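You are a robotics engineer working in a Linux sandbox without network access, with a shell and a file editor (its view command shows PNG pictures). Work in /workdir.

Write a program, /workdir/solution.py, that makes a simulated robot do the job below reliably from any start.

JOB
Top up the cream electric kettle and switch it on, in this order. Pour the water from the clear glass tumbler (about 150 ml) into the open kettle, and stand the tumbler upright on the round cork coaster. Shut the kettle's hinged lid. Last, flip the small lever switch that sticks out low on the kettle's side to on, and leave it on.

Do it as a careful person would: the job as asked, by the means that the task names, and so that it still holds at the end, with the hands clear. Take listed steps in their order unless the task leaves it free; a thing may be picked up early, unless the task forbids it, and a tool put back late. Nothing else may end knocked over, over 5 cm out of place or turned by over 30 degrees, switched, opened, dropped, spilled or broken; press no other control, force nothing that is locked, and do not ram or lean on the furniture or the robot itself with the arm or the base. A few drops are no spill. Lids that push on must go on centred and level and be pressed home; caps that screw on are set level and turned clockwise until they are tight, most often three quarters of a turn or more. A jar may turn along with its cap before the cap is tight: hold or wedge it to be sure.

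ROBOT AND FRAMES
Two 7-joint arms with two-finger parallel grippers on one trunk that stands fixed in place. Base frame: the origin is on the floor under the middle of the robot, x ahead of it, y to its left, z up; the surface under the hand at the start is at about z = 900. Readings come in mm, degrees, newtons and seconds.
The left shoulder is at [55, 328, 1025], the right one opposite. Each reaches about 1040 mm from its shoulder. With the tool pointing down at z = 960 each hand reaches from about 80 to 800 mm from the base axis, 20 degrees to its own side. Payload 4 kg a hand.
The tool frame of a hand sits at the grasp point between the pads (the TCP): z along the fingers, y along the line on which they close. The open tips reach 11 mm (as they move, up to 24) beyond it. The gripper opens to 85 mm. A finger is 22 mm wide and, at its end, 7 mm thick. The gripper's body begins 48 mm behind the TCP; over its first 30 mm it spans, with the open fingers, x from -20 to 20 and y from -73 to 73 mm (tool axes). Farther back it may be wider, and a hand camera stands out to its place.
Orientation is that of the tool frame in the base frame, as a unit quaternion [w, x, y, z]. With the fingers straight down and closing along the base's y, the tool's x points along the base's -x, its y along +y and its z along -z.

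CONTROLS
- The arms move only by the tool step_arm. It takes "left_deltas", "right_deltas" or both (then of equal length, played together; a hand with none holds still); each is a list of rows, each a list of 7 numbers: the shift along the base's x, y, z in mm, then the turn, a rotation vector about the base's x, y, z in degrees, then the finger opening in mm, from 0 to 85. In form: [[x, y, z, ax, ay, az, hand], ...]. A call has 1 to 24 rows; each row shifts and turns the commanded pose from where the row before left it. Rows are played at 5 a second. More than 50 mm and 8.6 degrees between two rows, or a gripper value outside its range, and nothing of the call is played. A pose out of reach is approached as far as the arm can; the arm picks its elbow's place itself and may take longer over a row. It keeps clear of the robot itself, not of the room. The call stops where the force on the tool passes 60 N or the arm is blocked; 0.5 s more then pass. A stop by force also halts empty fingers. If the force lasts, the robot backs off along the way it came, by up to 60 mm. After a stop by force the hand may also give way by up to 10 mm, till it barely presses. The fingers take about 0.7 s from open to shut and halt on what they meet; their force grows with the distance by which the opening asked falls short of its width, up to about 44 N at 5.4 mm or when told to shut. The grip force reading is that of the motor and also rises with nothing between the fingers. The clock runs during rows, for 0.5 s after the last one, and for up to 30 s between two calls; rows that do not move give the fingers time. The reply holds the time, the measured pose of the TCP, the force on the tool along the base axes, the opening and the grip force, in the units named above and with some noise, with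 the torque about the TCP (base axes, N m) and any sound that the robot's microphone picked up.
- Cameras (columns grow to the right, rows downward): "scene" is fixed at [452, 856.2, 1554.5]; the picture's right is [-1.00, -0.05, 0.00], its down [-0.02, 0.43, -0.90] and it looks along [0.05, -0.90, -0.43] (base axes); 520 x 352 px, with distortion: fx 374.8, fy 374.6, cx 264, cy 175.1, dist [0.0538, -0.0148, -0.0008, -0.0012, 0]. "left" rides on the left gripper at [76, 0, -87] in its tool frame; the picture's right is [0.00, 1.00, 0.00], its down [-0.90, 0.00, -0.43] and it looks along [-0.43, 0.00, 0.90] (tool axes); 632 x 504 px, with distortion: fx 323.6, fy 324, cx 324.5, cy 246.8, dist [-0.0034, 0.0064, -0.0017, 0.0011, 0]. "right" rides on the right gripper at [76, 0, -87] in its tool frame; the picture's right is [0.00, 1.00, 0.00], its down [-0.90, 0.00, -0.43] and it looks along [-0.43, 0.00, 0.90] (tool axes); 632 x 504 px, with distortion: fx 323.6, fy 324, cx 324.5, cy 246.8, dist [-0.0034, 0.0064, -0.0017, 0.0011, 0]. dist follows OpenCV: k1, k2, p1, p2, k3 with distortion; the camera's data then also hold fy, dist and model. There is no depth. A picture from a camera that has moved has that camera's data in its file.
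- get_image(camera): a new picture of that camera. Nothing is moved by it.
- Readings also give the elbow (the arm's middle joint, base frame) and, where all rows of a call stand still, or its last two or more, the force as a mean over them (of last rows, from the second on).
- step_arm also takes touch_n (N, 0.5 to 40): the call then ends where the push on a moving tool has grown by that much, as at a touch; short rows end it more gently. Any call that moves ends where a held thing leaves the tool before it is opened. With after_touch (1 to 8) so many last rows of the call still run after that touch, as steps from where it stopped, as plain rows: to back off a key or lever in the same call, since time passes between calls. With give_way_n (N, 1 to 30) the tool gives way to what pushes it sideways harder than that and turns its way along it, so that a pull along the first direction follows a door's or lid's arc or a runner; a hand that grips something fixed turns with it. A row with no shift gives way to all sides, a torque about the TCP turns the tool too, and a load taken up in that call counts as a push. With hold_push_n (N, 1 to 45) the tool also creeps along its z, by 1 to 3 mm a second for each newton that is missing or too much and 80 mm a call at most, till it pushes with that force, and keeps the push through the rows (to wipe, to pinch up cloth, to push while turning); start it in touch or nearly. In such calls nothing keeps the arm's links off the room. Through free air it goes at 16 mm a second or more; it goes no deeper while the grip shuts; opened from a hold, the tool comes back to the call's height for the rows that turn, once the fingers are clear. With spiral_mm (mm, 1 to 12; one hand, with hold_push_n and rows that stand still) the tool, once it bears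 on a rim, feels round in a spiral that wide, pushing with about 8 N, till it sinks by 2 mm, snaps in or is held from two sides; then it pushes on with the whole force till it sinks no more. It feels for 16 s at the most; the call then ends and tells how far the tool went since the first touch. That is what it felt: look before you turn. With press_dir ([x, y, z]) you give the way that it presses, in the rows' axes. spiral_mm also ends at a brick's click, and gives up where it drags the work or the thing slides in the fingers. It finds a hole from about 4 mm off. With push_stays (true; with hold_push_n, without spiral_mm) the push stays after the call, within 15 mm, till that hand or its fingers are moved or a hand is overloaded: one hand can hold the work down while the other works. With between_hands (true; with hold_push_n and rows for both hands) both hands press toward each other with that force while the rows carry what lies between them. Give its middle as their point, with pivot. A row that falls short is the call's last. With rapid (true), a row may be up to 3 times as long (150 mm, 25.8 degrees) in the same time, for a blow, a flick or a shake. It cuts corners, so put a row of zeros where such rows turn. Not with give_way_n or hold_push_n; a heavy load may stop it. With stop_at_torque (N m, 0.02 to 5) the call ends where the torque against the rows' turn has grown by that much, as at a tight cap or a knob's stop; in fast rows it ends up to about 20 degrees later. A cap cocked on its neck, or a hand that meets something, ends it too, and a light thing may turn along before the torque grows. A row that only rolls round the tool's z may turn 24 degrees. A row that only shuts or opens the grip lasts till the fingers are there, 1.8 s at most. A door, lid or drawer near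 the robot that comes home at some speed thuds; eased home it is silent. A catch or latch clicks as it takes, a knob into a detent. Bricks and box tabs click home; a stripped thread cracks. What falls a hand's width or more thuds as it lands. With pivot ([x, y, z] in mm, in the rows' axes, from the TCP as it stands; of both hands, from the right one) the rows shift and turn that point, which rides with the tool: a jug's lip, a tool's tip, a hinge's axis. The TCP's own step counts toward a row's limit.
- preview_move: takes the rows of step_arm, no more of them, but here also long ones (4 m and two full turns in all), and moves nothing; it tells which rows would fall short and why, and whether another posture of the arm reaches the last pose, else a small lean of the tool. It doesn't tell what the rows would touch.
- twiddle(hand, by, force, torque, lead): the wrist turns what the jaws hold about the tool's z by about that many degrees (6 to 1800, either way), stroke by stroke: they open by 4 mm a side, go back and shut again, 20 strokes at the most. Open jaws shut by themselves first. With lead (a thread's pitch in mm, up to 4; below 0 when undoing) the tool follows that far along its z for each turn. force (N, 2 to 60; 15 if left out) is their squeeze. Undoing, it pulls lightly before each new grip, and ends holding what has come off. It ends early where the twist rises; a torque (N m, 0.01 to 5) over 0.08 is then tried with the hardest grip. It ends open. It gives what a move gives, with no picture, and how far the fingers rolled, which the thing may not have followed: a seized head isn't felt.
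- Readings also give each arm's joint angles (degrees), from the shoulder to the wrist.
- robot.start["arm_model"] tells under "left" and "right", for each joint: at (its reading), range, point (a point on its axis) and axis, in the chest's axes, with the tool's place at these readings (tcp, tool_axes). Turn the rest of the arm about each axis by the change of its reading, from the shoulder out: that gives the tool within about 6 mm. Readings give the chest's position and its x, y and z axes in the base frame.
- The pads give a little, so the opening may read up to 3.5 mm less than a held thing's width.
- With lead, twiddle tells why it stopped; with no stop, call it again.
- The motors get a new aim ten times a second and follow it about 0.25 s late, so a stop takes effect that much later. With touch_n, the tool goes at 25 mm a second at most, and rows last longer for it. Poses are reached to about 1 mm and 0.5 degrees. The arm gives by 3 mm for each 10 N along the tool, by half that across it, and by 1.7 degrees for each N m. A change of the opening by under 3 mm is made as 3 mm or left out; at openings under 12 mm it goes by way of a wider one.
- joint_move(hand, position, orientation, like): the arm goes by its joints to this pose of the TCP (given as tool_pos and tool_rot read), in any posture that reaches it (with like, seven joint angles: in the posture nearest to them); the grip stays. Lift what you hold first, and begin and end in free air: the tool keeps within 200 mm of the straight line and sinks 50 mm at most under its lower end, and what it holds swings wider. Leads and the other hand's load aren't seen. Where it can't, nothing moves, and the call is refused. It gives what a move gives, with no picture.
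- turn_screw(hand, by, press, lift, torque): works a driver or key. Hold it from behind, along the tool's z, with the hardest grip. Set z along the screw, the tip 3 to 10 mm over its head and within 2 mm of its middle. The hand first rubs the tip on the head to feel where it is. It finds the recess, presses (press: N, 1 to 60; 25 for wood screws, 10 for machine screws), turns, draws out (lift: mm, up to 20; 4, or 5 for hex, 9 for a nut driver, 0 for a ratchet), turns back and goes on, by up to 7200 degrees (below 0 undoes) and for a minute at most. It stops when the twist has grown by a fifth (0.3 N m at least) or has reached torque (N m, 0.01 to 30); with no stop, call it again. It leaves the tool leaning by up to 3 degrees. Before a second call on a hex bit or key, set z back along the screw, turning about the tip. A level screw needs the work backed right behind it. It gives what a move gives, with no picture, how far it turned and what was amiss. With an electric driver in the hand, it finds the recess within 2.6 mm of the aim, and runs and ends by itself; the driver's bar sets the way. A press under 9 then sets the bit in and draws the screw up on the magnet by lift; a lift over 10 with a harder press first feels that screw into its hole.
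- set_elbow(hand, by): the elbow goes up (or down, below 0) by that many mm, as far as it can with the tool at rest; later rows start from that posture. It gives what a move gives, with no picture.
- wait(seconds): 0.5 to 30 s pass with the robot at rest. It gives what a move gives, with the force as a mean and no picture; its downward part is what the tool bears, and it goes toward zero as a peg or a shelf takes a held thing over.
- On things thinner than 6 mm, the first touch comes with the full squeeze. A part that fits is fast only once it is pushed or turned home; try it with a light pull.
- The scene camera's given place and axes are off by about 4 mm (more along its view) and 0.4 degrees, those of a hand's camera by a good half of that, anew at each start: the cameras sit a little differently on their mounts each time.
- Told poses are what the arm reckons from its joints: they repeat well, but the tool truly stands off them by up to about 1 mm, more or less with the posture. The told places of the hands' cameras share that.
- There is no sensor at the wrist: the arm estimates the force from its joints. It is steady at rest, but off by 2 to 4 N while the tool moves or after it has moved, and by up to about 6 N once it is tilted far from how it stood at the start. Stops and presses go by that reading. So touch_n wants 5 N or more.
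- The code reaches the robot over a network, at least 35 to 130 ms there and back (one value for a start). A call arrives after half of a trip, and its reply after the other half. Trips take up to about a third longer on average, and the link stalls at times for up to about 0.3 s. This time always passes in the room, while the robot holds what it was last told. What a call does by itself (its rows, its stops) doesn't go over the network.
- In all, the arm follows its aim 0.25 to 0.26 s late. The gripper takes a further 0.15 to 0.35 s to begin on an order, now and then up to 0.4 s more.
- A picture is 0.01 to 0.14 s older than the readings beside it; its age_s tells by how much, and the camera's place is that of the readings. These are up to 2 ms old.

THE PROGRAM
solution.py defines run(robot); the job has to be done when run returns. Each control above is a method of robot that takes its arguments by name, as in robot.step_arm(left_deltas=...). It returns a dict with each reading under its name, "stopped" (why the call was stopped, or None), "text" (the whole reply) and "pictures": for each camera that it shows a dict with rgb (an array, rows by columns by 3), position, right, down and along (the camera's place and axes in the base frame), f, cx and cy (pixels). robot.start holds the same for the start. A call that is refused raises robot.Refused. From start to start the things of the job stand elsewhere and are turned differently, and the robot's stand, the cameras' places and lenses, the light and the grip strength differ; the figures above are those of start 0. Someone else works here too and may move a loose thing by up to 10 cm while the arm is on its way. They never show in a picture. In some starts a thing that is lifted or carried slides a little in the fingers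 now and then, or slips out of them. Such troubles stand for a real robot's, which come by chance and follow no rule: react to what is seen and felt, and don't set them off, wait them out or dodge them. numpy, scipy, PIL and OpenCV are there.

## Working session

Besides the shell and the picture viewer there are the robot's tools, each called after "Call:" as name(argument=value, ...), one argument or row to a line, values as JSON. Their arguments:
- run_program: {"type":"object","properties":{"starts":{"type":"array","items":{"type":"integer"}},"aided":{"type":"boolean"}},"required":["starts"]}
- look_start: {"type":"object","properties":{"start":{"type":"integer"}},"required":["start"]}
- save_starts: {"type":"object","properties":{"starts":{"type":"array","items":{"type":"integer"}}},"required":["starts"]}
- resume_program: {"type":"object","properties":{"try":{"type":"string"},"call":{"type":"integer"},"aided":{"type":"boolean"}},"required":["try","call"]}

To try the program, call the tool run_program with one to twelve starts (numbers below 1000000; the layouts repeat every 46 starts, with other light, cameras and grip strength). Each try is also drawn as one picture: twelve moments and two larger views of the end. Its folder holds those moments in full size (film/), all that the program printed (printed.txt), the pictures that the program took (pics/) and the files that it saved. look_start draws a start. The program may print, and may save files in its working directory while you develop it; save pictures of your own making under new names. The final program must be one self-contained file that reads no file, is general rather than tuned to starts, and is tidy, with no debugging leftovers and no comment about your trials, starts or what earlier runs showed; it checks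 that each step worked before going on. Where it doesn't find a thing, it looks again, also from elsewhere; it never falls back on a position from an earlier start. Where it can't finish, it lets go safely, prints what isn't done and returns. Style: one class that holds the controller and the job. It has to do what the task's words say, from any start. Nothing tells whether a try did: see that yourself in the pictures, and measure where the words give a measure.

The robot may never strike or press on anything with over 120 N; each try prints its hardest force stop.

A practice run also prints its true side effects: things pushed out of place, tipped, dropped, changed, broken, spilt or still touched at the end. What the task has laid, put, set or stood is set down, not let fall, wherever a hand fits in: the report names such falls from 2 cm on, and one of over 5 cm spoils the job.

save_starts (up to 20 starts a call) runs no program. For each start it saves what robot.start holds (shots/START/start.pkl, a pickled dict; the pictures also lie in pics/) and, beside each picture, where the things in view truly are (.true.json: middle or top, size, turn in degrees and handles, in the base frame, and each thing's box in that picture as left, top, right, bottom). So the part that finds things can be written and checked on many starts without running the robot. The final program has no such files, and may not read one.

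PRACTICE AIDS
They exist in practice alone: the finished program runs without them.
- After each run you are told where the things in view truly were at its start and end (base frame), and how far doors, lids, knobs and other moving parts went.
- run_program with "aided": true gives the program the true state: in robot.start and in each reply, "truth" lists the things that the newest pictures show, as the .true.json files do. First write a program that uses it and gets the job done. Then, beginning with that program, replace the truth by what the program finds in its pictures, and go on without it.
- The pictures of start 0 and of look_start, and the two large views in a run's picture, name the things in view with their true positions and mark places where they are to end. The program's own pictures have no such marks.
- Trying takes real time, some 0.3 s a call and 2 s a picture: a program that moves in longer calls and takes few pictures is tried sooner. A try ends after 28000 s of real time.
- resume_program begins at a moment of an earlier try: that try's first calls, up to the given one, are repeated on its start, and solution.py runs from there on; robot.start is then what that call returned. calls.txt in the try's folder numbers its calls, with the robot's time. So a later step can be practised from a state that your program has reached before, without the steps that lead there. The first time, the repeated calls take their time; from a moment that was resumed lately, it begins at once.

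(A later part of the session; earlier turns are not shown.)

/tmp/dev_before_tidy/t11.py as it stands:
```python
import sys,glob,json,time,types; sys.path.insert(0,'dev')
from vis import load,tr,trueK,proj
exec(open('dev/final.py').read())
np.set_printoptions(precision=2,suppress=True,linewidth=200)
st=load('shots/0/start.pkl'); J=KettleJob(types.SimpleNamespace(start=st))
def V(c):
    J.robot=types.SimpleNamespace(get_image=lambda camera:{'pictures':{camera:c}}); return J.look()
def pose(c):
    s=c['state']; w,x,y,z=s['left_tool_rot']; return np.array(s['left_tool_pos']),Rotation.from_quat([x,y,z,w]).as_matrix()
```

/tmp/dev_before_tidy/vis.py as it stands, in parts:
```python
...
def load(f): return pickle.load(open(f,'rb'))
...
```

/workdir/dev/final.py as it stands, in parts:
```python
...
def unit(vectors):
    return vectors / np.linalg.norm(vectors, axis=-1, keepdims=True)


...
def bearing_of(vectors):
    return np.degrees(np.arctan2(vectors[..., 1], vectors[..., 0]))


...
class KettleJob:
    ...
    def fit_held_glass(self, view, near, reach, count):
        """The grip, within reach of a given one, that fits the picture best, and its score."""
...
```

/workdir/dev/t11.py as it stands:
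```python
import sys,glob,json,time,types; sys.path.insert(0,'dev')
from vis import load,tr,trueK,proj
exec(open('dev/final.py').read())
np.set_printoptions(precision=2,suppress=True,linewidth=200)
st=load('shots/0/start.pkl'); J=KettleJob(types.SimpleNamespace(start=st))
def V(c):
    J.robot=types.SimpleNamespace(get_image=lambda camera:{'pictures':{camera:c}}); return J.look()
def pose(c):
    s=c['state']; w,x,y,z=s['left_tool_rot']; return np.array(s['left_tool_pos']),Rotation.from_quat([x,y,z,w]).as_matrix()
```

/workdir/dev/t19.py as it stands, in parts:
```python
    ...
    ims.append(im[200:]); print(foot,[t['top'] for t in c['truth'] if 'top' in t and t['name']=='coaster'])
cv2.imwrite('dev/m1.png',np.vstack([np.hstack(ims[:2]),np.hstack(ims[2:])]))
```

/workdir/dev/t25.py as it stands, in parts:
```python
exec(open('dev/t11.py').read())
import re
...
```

Call:
run_program(
  starts=[36,37,38,39,40,41,42,43,44,45],
)

```text
start 36: the program ran to its end; ended at 202 s after 103 calls; force stops 0; side effects: none; picture: runs/018_start36/film.png
truly, at the start (base frame, mm): tumbler middle [431.0, -216.0, 946.0], turned 127.0 degrees; electric kettle middle [796.0, -140.0, 1014.0], turned -140.0 degrees; coaster top [343.0, 325.0, 906.0], turned 113.0 degrees; kettle lid middle [779.0, -155.0, 1172.0], turned to 82.0 degrees (shut 0.0, open 82.0); kettle switch middle [715.0, -82.0, 938.0], turned to 0.0 degrees (shut 0.0, open 14.0); coaster middle [343.0, 325.0, 903.0], turned 113.0 degrees; sponge middle [620.0, 335.0, 916.0]; teacup middle [625.0, 200.0, 931.0], turned -70.0 degrees; blue cloth middle [664.0, -339.0, 901.0], its own corners [[559.0, -255.0, 902.0], [576.0, -442.0, 902.0], [764.0, -416.0, 901.0], [743.0, -232.0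, 902.0]], 95% lying open; teacup middle [620.0, 70.0, 931.0], turned -120.0 degrees; creased tissue middle [717.0, 496.0, 902.0], its own corners [[667.0, 549.0, 903.0], [676.0, 437.0, 900.0], [768.0, 443.0, 902.0], [761.0, 554.0, 902.0]], 100% lying open
truly, at the end (base frame, mm): tumbler middle [344.0, 325.0, 952.0], turned 138.0 degrees; electric kettle middle [796.0, -140.0, 1014.0], turned -140.0 degrees; coaster top [343.0, 325.0, 906.0], turned 113.0 degrees; kettle lid middle [818.0, -123.0, 1115.0], turned to -0.0 degrees (shut 0.0, open 82.0); kettle switch middle [717.0, -82.0, 928.0], turned to 14.0 degrees (shut 0.0, open 14.0); teacup middle [620.0, 70.0, 931.0], turned -120.0 degrees; teacup middle [625.0, 200.0, 931.0], turned -70.0 degrees
truly, parts that move: kettle lid turns from 0 (shut) to 82 (open) degrees: 82 at the start, -0 to 82 on the way, -0 at the end; kettle switch turns from 0 (shut) to 14 (open) degrees: 0 at the start, 0 to 14 on the way, 14 at the end; kitchen scale tare button slides from 0 (shut) to 2 (open) mm: -0 at the start, -0 to -0 on the way, -0 at the end
Done: pour the water into the kettle
Done: stand the tumbler on the coaster
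Done: shut the lid
Done: switch the kettle on

start 37: the program ran to its end; ended at 182 s after 95 calls; force stops 0; side effects: none; picture: runs/018_start37/film.png
truly, at the start (base frame, mm): tumbler middle [308.0, -19.0, 946.0], turned 121.0 degrees; electric kettle middle [746.0, -140.0, 1014.0], turned -140.0 degrees; coaster top [313.0, 288.0, 906.0], turned -59.0 degrees; kettle lid middle [729.0, -155.0, 1172.0], turned to 82.0 degrees (shut 0.0, open 82.0); kettle switch middle [665.0, -82.0, 938.0], turned to 0.0 degrees (shut 0.0, open 14.0); coaster middle [313.0, 288.0, 903.0], turned -59.0 degrees; sponge middle [570.0, 335.0, 916.0]; teacup middle [575.0, 200.0, 931.0], turned -70.0 degrees; blue cloth middle [614.0, -339.0, 901.0], its own corners [[509.0, -255.0, 902.0], [526.0, -442.0, 902.0], [714.0, -416.0, 901.0], [693.0, -232.0, 902.0]], 95% lying open; teacup middle [570.0, 70.0, 931.0], turned -120.0 degrees; creased tissue middle [667.0, 496.0, 902.0], its own corners [[617.0, 549.0, 903.0], [626.0, 437.0, 900.0], [718.0, 443.0, 902.0], [711.0, 554.0, 902.0]], 100% lying open; dip dish middle [705.0, 220.0, 915.0], turned -90.0 degrees; teaspoon middle [720.0, 330.0, 907.0], turned -20.0 degrees
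truly, at the end (base frame, mm): tumbler middle [312.0, 285.0, 952.0], turned 145.0 degrees; electric kettle middle [746.0, -140.0, 1014.0], turned -140.0 degrees; coaster top [313.0, 288.0, 906.0], turned -59.0 degrees; kettle lid middle [768.0, -123.0, 1115.0], turned to -0.0 degrees (shut 0.0, open 82.0); kettle switch middle [667.0, -82.0, 928.0], turned to 14.0 degrees (shut 0.0, open 14.0); teacup middle [570.0, 70.0, 931.0], turned -120.0 degrees; teacup middle [575.0, 200.0, 931.0], turned -70.0 degrees; dip dish middle [705.0, 220.0, 915.0], turned -90.0 degrees
truly, parts that move: kettle lid turns from 0 (shut) to 82 (open) degrees: 82 at the start, -0 to 82 on the way, -0 at the end; kettle switch turns from 0 (shut) to 14 (open) degrees: 0 at the start, 0 to 14 on the way, 14 at the end; kitchen scale tare button slides from 0 (shut) to 2 (open) mm: -0 at the start, -0 to -0 on the way, -0 at the end
Done: pour the water into the kettle
Done: stand the tumbler on the coaster
Done: shut the lid
Done: switch the kettle on

start 38: the program ran to its end; ended at 192 s after 94 calls; force stops 0; side effects: none; picture: runs/018_start38/film.png
truly, at the start (base frame, mm): tumbler middle [309.0, -157.0, 946.0], turned 111.0 degrees; electric kettle middle [746.0, -140.0, 1014.0], turned -140.0 degrees; coaster top [342.0, 298.0, 906.0], turned -155.0 degrees; kettle lid middle [729.0, -155.0, 1172.0], turned to 82.0 degrees (shut 0.0, open 82.0); kettle switch middle [665.0, -82.0, 938.0], turned to 0.0 degrees (shut 0.0, open 14.0); coaster middle [342.0, 298.0, 903.0], turned -155.0 degrees; blue cloth middle [614.0, -339.0, 901.0], its own corners [[509.0, -255.0, 902.0], [526.0, -442.0, 902.0], [714.0, -416.0, 901.0], [693.0,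 -232.0, 902.0]], 95% lying open; sponge middle [570.0, 335.0, 916.0]; teacup middle [575.0, 200.0, 931.0], turned -70.0 degrees; kitchen scale tare button middle [774.0, -420.0, 919.0], slid to -0.0 (shut 0.0, open 2.0); teacup middle [570.0, 70.0, 931.0], turned -120.0 degrees; creased tissue middle [667.0, 496.0, 902.0], its own corners [[617.0, 549.0, 903.0], [626.0, 437.0, 900.0], [718.0, 443.0, 902.0], [711.0, 554.0, 902.0]], 100% lying open; cloth drawer middle [456.0, -215.0, 746.0], slid to 0.0 (shut 0.0, open 370.0); tea drawer middle [456.0, 235.0, 746.0], slid to -0.0 (shut 0.0, open 370.0); kettle base middle [770.0, -120.0, 911.0], turned -140.0 degrees; dip dish middle [705.0, 220.0, 915.0], turned -90.0 degrees
truly, at the end (base frame, mm): tumbler middle [343.0, 296.0, 952.0], turned 132.0 degrees; electric kettle middle [746.0, -140.0, 1014.0], turned -140.0 degrees; coaster top [342.0, 298.0, 906.0], turned -155.0 degrees; kettle lid middle [768.0, -123.0, 1115.0], turned to -0.0 degrees (shut 0.0, open 82.0); kettle switch middle [667.0, -82.0, 928.0], turned to 14.0 degrees (shut 0.0, open 14.0); teacup middle [570.0, 70.0, 931.0], turned -120.0 degrees; teacup middle [575.0, 200.0, 931.0], turned -70.0 degrees; dip dish middle [705.0, 220.0, 915.0], turned -90.0 degrees
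truly, parts that move: kettle lid turns from 0 (shut) to 82 (open) degrees: 82 at the start, -0 to 82 on the way, -0 at the end; kettle switch turns from 0 (shut) to 14 (open) degrees: 0 at the start, 0 to 14 on the way, 14 at the end; kitchen scale tare button slides from 0 (shut) to 2 (open) mm: -0 at the start, -0 to -0 on the way, -0 at the end; cloth drawer slides from 0 (shut) to 370 (open) mm: 0 at the start, 0 to 0 on the way, 0 at the end; tea drawer slides from 0 (shut) to 370 (open) mm: -0 at the start, -0 to -0 on the way, -0 at the end
Done: pour the water into the kettle
Done: stand the tumbler on the coaster
Done: shut the lid
Done: switch the kettle on

start 39: the program ran to its end; ended at 184 s after 92 calls; force stops 0; side effects: none; picture: runs/018_start39/film.png
truly, at the start (base frame, mm): tumbler middle [492.0, -97.0, 946.0], turned 40.0 degrees; electric kettle middle [746.0, -140.0, 1014.0], turned -140.0 degrees; coaster top [361.0, 214.0, 906.0], turned 150.0 degrees; kettle lid middle [729.0, -155.0, 1172.0], turned to 82.0 degrees (shut 0.0, open 82.0); kettle switch middle [665.0, -82.0, 938.0], turned to 0.0 degrees (shut 0.0, open 14.0); coaster middle [361.0, 214.0, 903.0], turned 150.0 degrees; sponge middle [570.0, 335.0, 916.0]; teacup middle [575.0, 200.0, 931.0], turned -70.0 degrees; blue cloth middle [614.0, -339.0, 901.0], its own corners [[509.0, -255.0, 902.0], [526.0, -442.0, 902.0], [714.0, -416.0, 901.0], [693.0, -232.0, 902.0]], 95% lying open; teacup middle [570.0, 70.0, 931.0], turned -120.0 degrees; creased tissue middle [667.0, 496.0, 902.0], its own corners [[617.0, 549.0, 903.0], [626.0, 437.0, 900.0], [718.0, 443.0, 902.0], [711.0, 554.0, 902.0]], 100% lying open; dip dish middle [705.0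, 220.0, 915.0], turned -90.0 degrees; teaspoon middle [720.0, 330.0, 907.0], turned -20.0 degrees
truly, at the end (base frame, mm): tumbler middle [363.0, 211.0, 952.0], turned 29.0 degrees; electric kettle middle [746.0, -140.0, 1014.0], turned -140.0 degrees; coaster top [361.0, 214.0, 906.0], turned 150.0 degrees; kettle lid middle [768.0, -123.0, 1115.0], turned to -0.0 degrees (shut 0.0, open 82.0); kettle switch middle [667.0, -82.0, 928.0], turned to 14.0 degrees (shut 0.0, open 14.0); teacup middle [570.0, 70.0, 931.0], turned -120.0 degrees; teacup middle [575.0, 200.0, 931.0], turned -70.0 degrees; dip dish middle [705.0, 220.0, 915.0], turned -90.0 degrees
truly, parts that move: kettle lid turns from 0 (shut) to 82 (open) degrees: 82 at the start, -0 to 82 on the way, -0 at the end; kettle switch turns from 0 (shut) to 14 (open) degrees: 0 at the start, 0 to 14 on the way, 14 at the end; kitchen scale tare button slides from 0 (shut) to 2 (open) mm: -0 at the start, -0 to -0 on the way, -0 at the end
Done: pour the water into the kettle
Done: stand the tumbler on the coaster
Done: shut the lid
Done: switch the kettle on

start 40: the program ran to its end; ended at 188 s after 92 calls; force stops 0; side effects: none; picture: runs/018_start40/film.png
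truly, at the start (base frame, mm): tumbler middle [509.0, -214.0, 946.0], turned 27.0 degrees; electric kettle middle [796.0, -190.0, 1014.0], turned -140.0 degrees; coaster top [441.0, 81.0, 906.0], turned 104.0 degrees; kettle lid middle [779.0, -205.0, 1172.0], turned to 82.0 degrees (shut 0.0, open 82.0); kettle switch middle [715.0, -132.0, 938.0], turned to 0.0 degrees (shut 0.0, open 14.0); sponge middle [620.0, 285.0, 916.0]; coaster middle [441.0, 81.0, 903.0], turned 104.0 degrees; teacup middle [625.0, 150.0, 931.0], turned -70.0 degrees; blue cloth middle [664.0, -389.0, 901.0], its own corners [[559.0, -305.0, 902.0], [576.0, -492.0, 902.0], [764.0, -466.0, 901.0], [743.0, -282.0, 902.0]], 95% lying open; creased tissue middle [717.0, 446.0, 902.0], its own corners [[667.0, 499.0, 903.0], [676.0, 387.0, 900.0], [768.0, 393.0, 902.0], [761.0, 504.0, 902.0]], 100% lying open; teacup middle [620.0, 20.0, 931.0], turned -120.0 degrees
truly, at the end (base frame, mm): tumbler middle [442.0, 82.0, 952.0], turned 24.0 degrees; electric kettle middle [796.0, -190.0, 1014.0], turned -140.0 degrees; coaster top [441.0, 81.0, 906.0], turned 104.0 degrees; kettle lid middle [818.0, -173.0, 1115.0], turned to -0.0 degrees (shut 0.0, open 82.0); kettle switch middle [717.0, -132.0, 928.0], turned to 14.0 degrees (shut 0.0, open 14.0); teacup middle [620.0, 20.0, 931.0], turned -120.0 degrees; teacup middle [625.0, 150.0, 931.0], turned -70.0 degrees; coaster middle [441.0, 81.0, 903.0], turned 104.0 degrees; dip dish middle [755.0, 170.0, 915.0], turned -90.0 degrees
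truly, parts that move: kettle lid turns from 0 (shut) to 82 (open) degrees: 82 at the start, -0 to 82 on the way, -0 at the end; kettle switch turns from 0 (shut) to 14 (open) degrees: 0 at the start, 0 to 14 on the way, 14 at the end; kitchen scale tare button slides from 0 (shut) to 2 (open) mm: -0 at the start, -0 to -0 on the way, -0 at the end
Done: pour the water into the kettle
Done: stand the tumbler on the coaster
Done: shut the lid
Done: switch the kettle on

start 41: the program ran to its end; ended at 187 s after 94 calls; force stops 0; side effects: none; picture: runs/018_start41/film.png
truly, at the start (base frame, mm): tumbler middle [330.0, 82.0, 946.0], turned -105.0 degrees; electric kettle middle [746.0, -140.0, 1014.0], turned -140.0 degrees; coaster top [363.0, 276.0, 906.0], turned 150.0 degrees; kettle lid middle [729.0, -155.0, 1172.0], turned to 82.0 degrees (shut 0.0, open 82.0); kettle switch middle [665.0, -82.0, 938.0], turned to 0.0 degrees (shut 0.0, open 14.0); coaster middle [363.0, 276.0, 903.0], turned 150.0 degrees; sponge middle [570.0, 335.0, 916.0]; teacup middle [575.0, 200.0, 931.0], turned -70.0 degrees; blue cloth middle [614.0, -339.0, 901.0], its own corners [[509.0, -255.0, 902.0], [526.0, -442.0, 902.0], [714.0, -416.0, 901.0], [693.0, -232.0, 902.0]], 95% lying open; teacup middle [570.0, 70.0, 931.0], turned -120.0 degrees; creased tissue middle [667.0, 496.0, 902.0], its own corners [[617.0, 549.0, 903.0], [626.0, 437.0, 900.0], [718.0, 443.0, 902.0], [711.0, 554.0, 902.0]], 100% lying open; dip dish middle [705.0, 220.0, 915.0], turned -90.0 degrees; teaspoon middle [720.0, 330.0, 907.0], turned -20.0 degrees
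truly, at the end (base frame, mm): tumbler middle [365.0, 279.0, 952.0], turned -74.0 degrees; electric kettle middle [746.0, -140.0, 1014.0], turned -140.0 degrees; coaster top [363.0, 276.0, 906.0], turned 150.0 degrees; kettle lid middle [768.0, -123.0, 1115.0], turned to -0.0 degrees (shut 0.0, open 82.0); kettle switch middle [667.0, -82.0, 928.0], turned to 14.0 degrees (shut 0.0, open 14.0); teacup middle [570.0, 70.0, 931.0], turned -120.0 degrees; teacup middle [575.0, 200.0, 931.0], turned -70.0 degrees; dip dish middle [705.0, 220.0, 915.0], turned -90.0 degrees
truly, parts that move: kettle lid turns from 0 (shut) to 82 (open) degrees: 82 at the start, -0 to 82 on the way, -0 at the end; kettle switch turns from 0 (shut) to 14 (open) degrees: 0 at the start, 0 to 14 on the way, 14 at the end; kitchen scale tare button slides from 0 (shut) to 2 (open) mm: -0 at the start, -0 to -0 on the way, -0 at the end
Done: pour the water into the kettle
Done: stand the tumbler on the coaster
Done: shut the lid
Done: switch the kettle on

start 42: the program ran to its end; ended at 188 s after 93 calls; force stops 0; side effects: none; picture: runs/018_start42/film.png
truly, at the start (base frame, mm): tumbler middle [399.0, -107.0, 946.0], turned -172.0 degrees; electric kettle middle [746.0, -140.0, 1014.0], turned -140.0 degrees; coaster top [364.0, 40.0, 906.0], turned -48.0 degrees; kettle lid middle [729.0, -155.0, 1172.0], turned to 82.0 degrees (shut 0.0, open 82.0); kettle switch middle [665.0, -82.0, 938.0], turned to 0.0 degrees (shut 0.0, open 14.0); sponge middle [570.0, 335.0, 916.0]; teacup middle [575.0, 200.0, 931.0], turned -70.0 degrees; blue cloth middle [614.0, -339.0, 901.0], its own corners [[509.0, -255.0, 902.0], [526.0, -442.0, 902.0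], [714.0, -416.0, 901.0], [693.0, -232.0, 902.0]], 95% lying open; coaster middle [364.0, 40.0, 903.0], turned -48.0 degrees; teacup middle [570.0, 70.0, 931.0], turned -120.0 degrees; creased tissue middle [667.0, 496.0, 902.0], its own corners [[617.0, 549.0, 903.0], [626.0, 437.0, 900.0], [718.0, 443.0, 902.0], [711.0, 554.0, 902.0]], 100% lying open; dip dish middle [705.0, 220.0, 915.0], turned -90.0 degrees; teaspoon middle [720.0, 330.0, 907.0], turned -20.0 degrees
truly, at the end (base frame, mm): tumbler middle [367.0, 34.0, 952.0], turned -172.0 degrees; electric kettle middle [746.0, -140.0, 1014.0], turned -140.0 degrees; coaster top [364.0, 40.0, 906.0], turned -48.0 degrees; kettle lid middle [768.0, -123.0, 1115.0], turned to -0.0 degrees (shut 0.0, open 82.0); kettle switch middle [667.0, -82.0, 929.0], turned to 14.0 degrees (shut 0.0, open 14.0); teacup middle [570.0, 70.0, 931.0], turned -120.0 degrees; teacup middle [575.0, 200.0, 931.0], turned -70.0 degrees; coaster middle [364.0, 40.0, 903.0], turned -48.0 degrees; dip dish middle [705.0, 220.0, 915.0], turned -90.0 degrees
truly, parts that move: kettle lid turns from 0 (shut) to 82 (open) degrees: 82 at the start, -0 to 82 on the way, -0 at the end; kettle switch turns from 0 (shut) to 14 (open) degrees: 0 at the start, 0 to 14 on the way, 14 at the end; kitchen scale tare button slides from 0 (shut) to 2 (open) mm: -0 at the start, -0 to -0 on the way, -0 at the end
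Done: pour the water into the kettle
Done: stand the tumbler on the coaster
Done: shut the lid
Done: switch the kettle on

start 43: the program ran to its end; ended at 189 s after 94 calls; force stops 0; side effects: none; picture: runs/018_start43/film.png
truly, at the start (base frame, mm): tumbler middle [434.0, 81.0, 946.0], turned -13.0 degrees; electric kettle middle [796.0, -190.0, 1014.0], turned -140.0 degrees; coaster top [403.0, 241.0, 906.0], turned -95.0 degrees; kettle lid middle [779.0, -205.0, 1172.0], turned to 82.0 degrees (shut 0.0, open 82.0); kettle switch middle [715.0, -132.0, 938.0], turned to 0.0 degrees (shut 0.0, open 14.0); coaster middle [403.0, 241.0, 903.0], turned -95.0 degrees; sponge middle [620.0, 285.0, 916.0]; teacup middle [625.0, 150.0, 931.0], turned -70.0 degrees; blue cloth middle [664.0, -389.0, 901.0], its own corners [[559.0, -305.0, 902.0], [576.0, -492.0, 902.0], [764.0, -466.0, 901.0], [743.0, -282.0, 902.0]], 95% lying open; creased tissue middle [717.0, 446.0, 902.0], its own corners [[667.0, 499.0, 903.0], [676.0, 387.0, 900.0], [768.0, 393.0, 902.0], [761.0, 504.0, 902.0]], 100% lying open; teacup middle [620.0, 20.0, 931.0], turned -120.0 degrees
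truly, at the end (base frame, mm): tumbler middle [400.0, 239.0, 952.0], turned 2.0 degrees; electric kettle middle [796.0, -190.0, 1014.0], turned -140.0 degrees; coaster top [403.0, 241.0, 906.0], turned -95.0 degrees; kettle lid middle [818.0, -173.0, 1115.0], turned to -0.0 degrees (shut 0.0, open 82.0); kettle switch middle [717.0, -132.0, 928.0], turned to 14.0 degrees (shut 0.0, open 14.0); teacup middle [620.0, 20.0, 931.0], turned -120.0 degrees; teacup middle [625.0, 150.0, 931.0], turned -70.0 degrees; dip dish middle [755.0, 170.0, 915.0], turned -90.0 degrees
truly, parts that move: kettle lid turns from 0 (shut) to 82 (open) degrees: 82 at the start, -0 to 82 on the way, -0 at the end; kettle switch turns from 0 (shut) to 14 (open) degrees: 0 at the start, 0 to 14 on the way, 14 at the end; kitchen scale tare button slides from 0 (shut) to 2 (open) mm: -0 at the start, -0 to -0 on the way, -0 at the end
Done: pour the water into the kettle
Done: stand the tumbler on the coaster
Done: shut the lid
Done: switch the kettle on

start 44: the program ran to its end; ended at 185 s after 94 calls; force stops 0; side effects: none; picture: runs/018_start44/film.png
truly, at the start (base frame, mm): tumbler middle [475.0, -163.0, 946.0], turned 87.0 degrees; electric kettle middle [746.0, -190.0, 1014.0], turned -140.0 degrees; coaster top [296.0, -127.0, 906.0], turned -48.0 degrees; kettle lid middle [729.0, -205.0, 1172.0], turned to 82.0 degrees (shut 0.0, open 82.0); kettle switch middle [665.0, -132.0, 938.0], turned to 0.0 degrees (shut 0.0, open 14.0); sponge middle [570.0, 285.0, 916.0]; coaster middle [296.0, -127.0, 903.0], turned -48.0 degrees; teacup middle [575.0, 150.0, 931.0], turned -70.0 degrees; blue cloth middle [614.0, -389.0, 901.0], its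 own corners [[509.0, -305.0, 902.0], [526.0, -492.0, 902.0], [714.0, -466.0, 901.0], [693.0, -282.0, 902.0]], 95% lying open; creased tissue middle [667.0, 446.0, 902.0], its own corners [[617.0, 499.0, 903.0], [626.0, 387.0, 900.0], [718.0, 393.0, 902.0], [711.0, 504.0, 902.0]], 100% lying open; teacup middle [570.0, 20.0, 931.0], turned -120.0 degrees; dip dish middle [705.0, 170.0, 915.0], turned -90.0 degrees; teaspoon middle [720.0, 280.0, 907.0], turned -20.0 degrees
truly, at the end (base frame, mm): tumbler middle [298.0, -130.0, 952.0], turned 62.0 degrees; electric kettle middle [746.0, -190.0, 1014.0], turned -140.0 degrees; coaster top [296.0, -127.0, 906.0], turned -48.0 degrees; kettle lid middle [768.0, -173.0, 1115.0], turned to -0.0 degrees (shut 0.0, open 82.0); kettle switch middle [667.0, -132.0, 929.0], turned to 14.0 degrees (shut 0.0, open 14.0); teacup middle [570.0, 20.0, 931.0], turned -120.0 degrees; teacup middle [575.0, 150.0, 931.0], turned -70.0 degrees; dip dish middle [705.0, 170.0, 915.0], turned -90.0 degrees
truly, parts that move: kettle lid turns from 0 (shut) to 82 (open) degrees: 82 at the start, -0 to 82 on the way, -0 at the end; kettle switch turns from 0 (shut) to 14 (open) degrees: 0 at the start, 0 to 14 on the way, 14 at the end; kitchen scale tare button slides from 0 (shut) to 2 (open) mm: -0 at the start, -0 to -0 on the way, -0 at the end
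Done: pour the water into the kettle
Done: stand the tumbler on the coaster
Done: shut the lid
Done: switch the kettle on

start 45: the program ran to its end; ended at 187 s after 93 calls; force stops 0; side effects: none; picture: runs/018_start45/film.png
truly, at the start (base frame, mm): tumbler middle [488.0, -117.0, 946.0], turned -7.0 degrees; electric kettle middle [746.0, -140.0, 1014.0], turned -140.0 degrees; coaster top [290.0, -44.0, 906.0], turned -66.0 degrees; kettle lid middle [729.0, -155.0, 1172.0], turned to 82.0 degrees (shut 0.0, open 82.0); kettle switch middle [665.0, -82.0, 938.0], turned to 0.0 degrees (shut 0.0, open 14.0); sponge middle [570.0, 335.0, 916.0]; teacup middle [575.0, 200.0, 931.0], turned -70.0 degrees; blue cloth middle [614.0, -339.0, 901.0], its own corners [[509.0, -255.0, 902.0], [526.0, -442.0, 902.0], [714.0, -416.0, 901.0], [693.0, -232.0, 902.0]], 95% lying open; coaster middle [290.0, -44.0, 903.0], turned -66.0 degrees; teacup middle [570.0, 70.0, 931.0], turned -120.0 degrees; creased tissue middle [667.0, 496.0, 902.0], its own corners [[617.0, 549.0, 903.0], [626.0, 437.0, 900.0], [718.0, 443.0, 902.0], [711.0, 554.0, 902.0]], 100% lying open; dip dish middle [705.0, 220.0, 915.0], turned -90.0 degrees; teaspoon middle [720.0, 330.0, 907.0], turned -20.0 degrees
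truly, at the end (base frame, mm): tumbler middle [291.0, -48.0, 952.0], turned -33.0 degrees; electric kettle middle [746.0, -140.0, 1014.0], turned -140.0 degrees; coaster top [290.0, -44.0, 906.0], turned -66.0 degrees; kettle lid middle [768.0, -123.0, 1115.0], turned to -0.0 degrees (shut 0.0, open 82.0); kettle switch middle [667.0, -82.0, 928.0], turned to 14.0 degrees (shut 0.0, open 14.0); teacup middle [570.0, 70.0, 931.0], turned -120.0 degrees; teacup middle [575.0, 200.0, 931.0], turned -70.0 degrees; dip dish middle [705.0, 220.0, 915.0], turned -90.0 degrees
truly, parts that move: kettle lid turns from 0 (shut) to 82 (open) degrees: 82 at the start, -0 to 82 on the way, -0 at the end; kettle switch turns from 0 (shut) to 14 (open) degrees: 0 at the start, 0 to 14 on the way, 14 at the end; kitchen scale tare button slides from 0 (shut) to 2 (open) mm: -0 at the start, -0 to -0 on the way, -0 at the end
Done: pour the water into the kettle
Done: stand the tumbler on the coaster
Done: shut the lid
Done: switch the kettle on
```

```bash
cd /workdir && cmp solution.py runs/018_start36/solution.py && echo same; ls runs/018_start37/pics | head -80 | tr '\n' ' '; echo; cat runs/018_start37/pics/$(ls runs/018_start37/pics | grep json | sed -n 12p) | head -c 700; echo; sed -n 24,34p runs/018_start37/calls.txt | cut -c1-260
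```

```text
same
000_left.json 000_left.png 000_right.json 000_right.png 000_scene.json 000_scene.png 006_left.json 006_left.png 009_left.json 009_left.png 013_left.json 013_left.png 016_left.json 016_left.png 017_right.json 017_right.png 022_left.json 022_left.png 025_left.json 025_left.png 027_left.json 027_left.png 029_left.json 029_left.png 032_left.json 032_left.png 035_left.json 035_left.png 040_left.json 040_left.png 044_left.json 044_left.png 045_right.json 045_right.png 048_right.json 048_right.png 049_left.json 049_left.png 051_left.json 051_left.png 054_left.json 054_left.png 058_left.json 058_left.png 065_left.json 065_left.png 066_left.json 066_left.png 071_left.json 071_left.png 072_left.json 072_left.png 075_left.json 075_left.png 077_left.json 077_left.png 078_left.json 078_left.png 086_left.json 086_left.png 091_left.json 091_left.png 092_right.json 092_right.png 104_left.json 104_left.png 105_right.json 105_right.png 112_left.json 112_left.png 
{"position": [322.6, 40.5, 1042.8], "right": [-0.9718, 0.2359, 0.0027], "down": [0.1581, 0.6597, -0.7347], "along": [-0.1751, -0.7136, -0.6784], "f": 323.6, "cx": 324.5, "cy": 246.8, "fy": 324.0, "dist": [-0.0034, 0.0064, -0.0017, 0.0011, 0], "model": "radial", "age_s": 0.025}
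24 67.7 s get_image
25 69.5 s step_arm
26 69.5 s get_image
27 70.9 s step_arm
28 72.6 s step_arm
29 72.7 s get_image
30 74.5 s joint_move
31 75.9 s joint_move
32 77.6 s joint_move
33 77.6 s get_image
34 79.8 s joint_move
```

```bash
cd /workdir && cat > dev/t27.py <<'E'
exec(open('dev/t11.py').read())
tiles=[]
for d in sorted(glob.glob('runs/018_*')):
    fs=sorted(glob.glob(d+'/pics/*_left.json'))[1:]
    rec=[]
    for f in fs:
        c=json.load(open(f)); c={k:(np.array(v) if isinstance(v,list) else v) for k,v in c.items()}
        c['rgb']=cv2.imread(f[:-4]+'png')[:,:,::-1].copy()
        Rc=np.array([[0,1,0],[-0.9,0,-0.43],[-0.43,0,0.9]],float); Rc=unit(Rc)
        R=np.array([c['right'],c['down'],c['along']]).T@Rc; R=Rotation.from_matrix(R).as_matrix()
        p=c['position']-R@np.array([76,0,-87.])
        rec.append((f,c,p,R))
    wait=[i for i,r in enumerate(rec) if abs(r[2][2]-1130)<8 and abs(bearing_of(r[3][:,2])+50)<4]
    i0=wait[0]-2; out=[]
    for i in list(range(i0,wait[-1]+1))+list(range(wait[-1]+1,len(rec)-4)):
        f,c,p,R=rec[i]; x,y,z,w=Rotation.from_matrix(R).as_quat()
        J.readings.update(left_tool_pos=p,left_tool_rot=[w,x,y,z])
        g,s=J.fit_held_glass(V(c),np.array([44.,0,0,0]),np.array([26.,10,4,8]),15000)
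        out.append(f'{g[0]:.0f}' if s>.55 else '-')
    print(d,' '.join(out))
    pair=[cv2.resize(rec[i][1]['rgb'][60:480,120:540,::-1],(190,190),interpolation=cv2.INTER_AREA) for i in(wait[0],wait[-1])]
    t=np.vstack(pair); t=(255*(t/255.)**.75).astype(np.uint8); cv2.putText(t,d[-2:],(4,16),0,.6,(0,255,255),2); tiles.append(t)
cv2.imwrite('dev/m1.png',np.vstack([np.hstack(tiles[:5]),np.hstack(tiles[5:])]))
E
python3 dev/t27.py
```

```text
runs/018_start36 53 54 53 53 53 53 53 54 53 53 53 53 54 53 53
runs/018_start37 47 48 48 46 47 48 48 48 48 48 48 47 48 48 48
runs/018_start38 48 49 49 48 48 48 50 49 48 48 48 48 49 48 48
runs/018_start39 53 51 52 51 52 51 52 53 52 52 52 51 53 52 53
runs/018_start40 43 43 42 42 44 42 43 43 43 43 43 43 44 44 44
runs/018_start41 44 45 43 42 44 42 42 43 30 30 30 29 30 30 30
runs/018_start42 50 49 49 48 49 50 48 49 49 49 50 50 50 50 50
runs/018_start43 43 24 25 23 24 24 26 25 25 25 24 24 22 20 20
runs/018_start44 45 46 45 43 45 46 44 46 45 45 45 46 45 45 45
runs/018_start45 50 47 49 47 50 49 47 51 51 51 51 51 51 51 50
```

View /workdir/dev/m1.png

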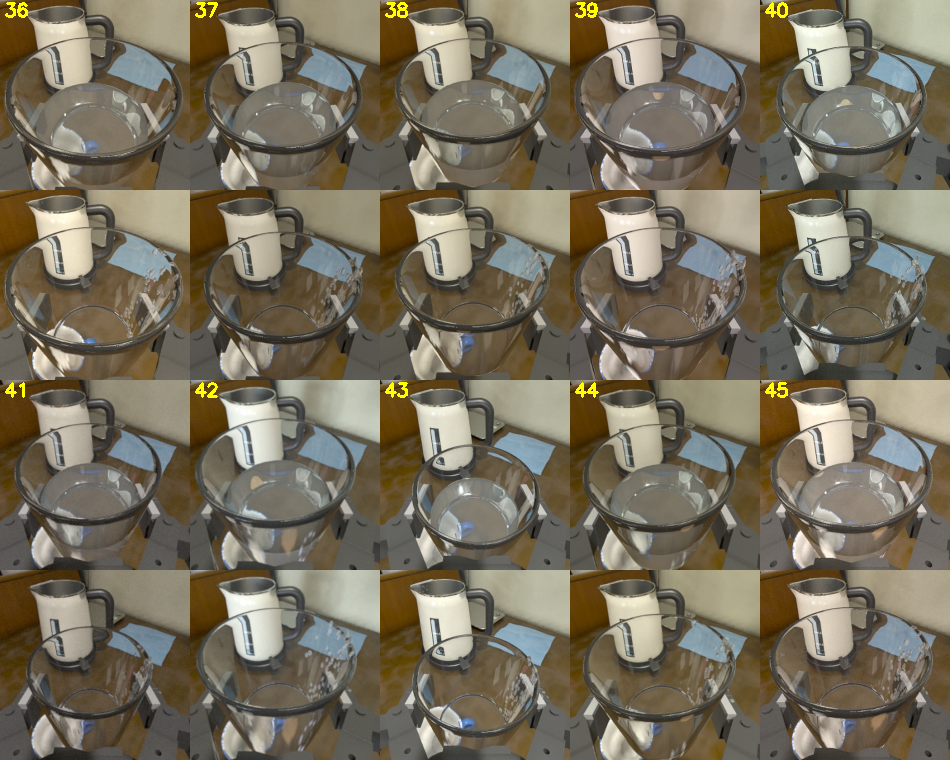

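View /workdir/runs/018_start42/film.png

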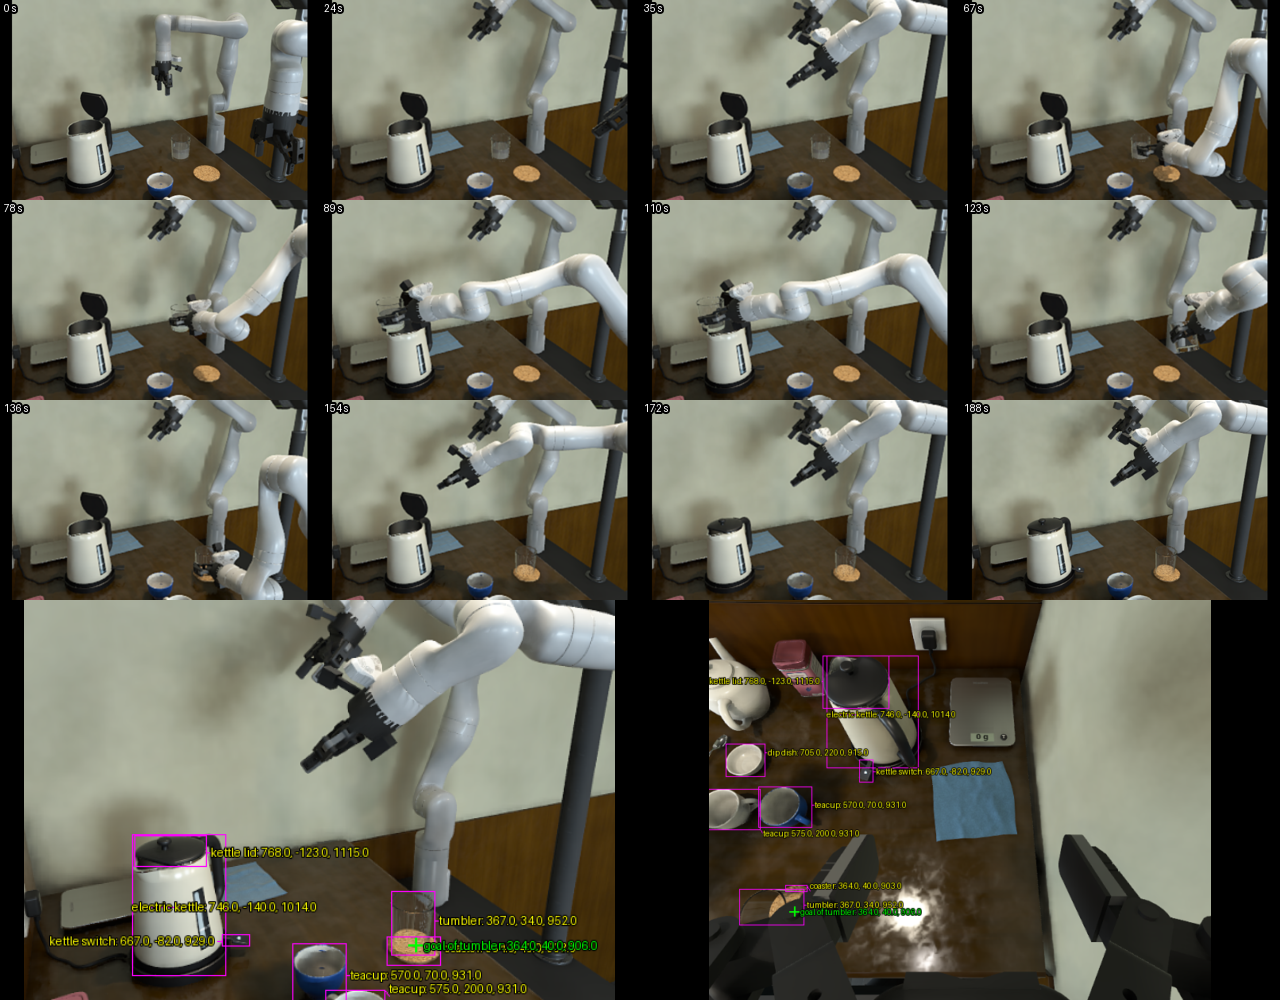

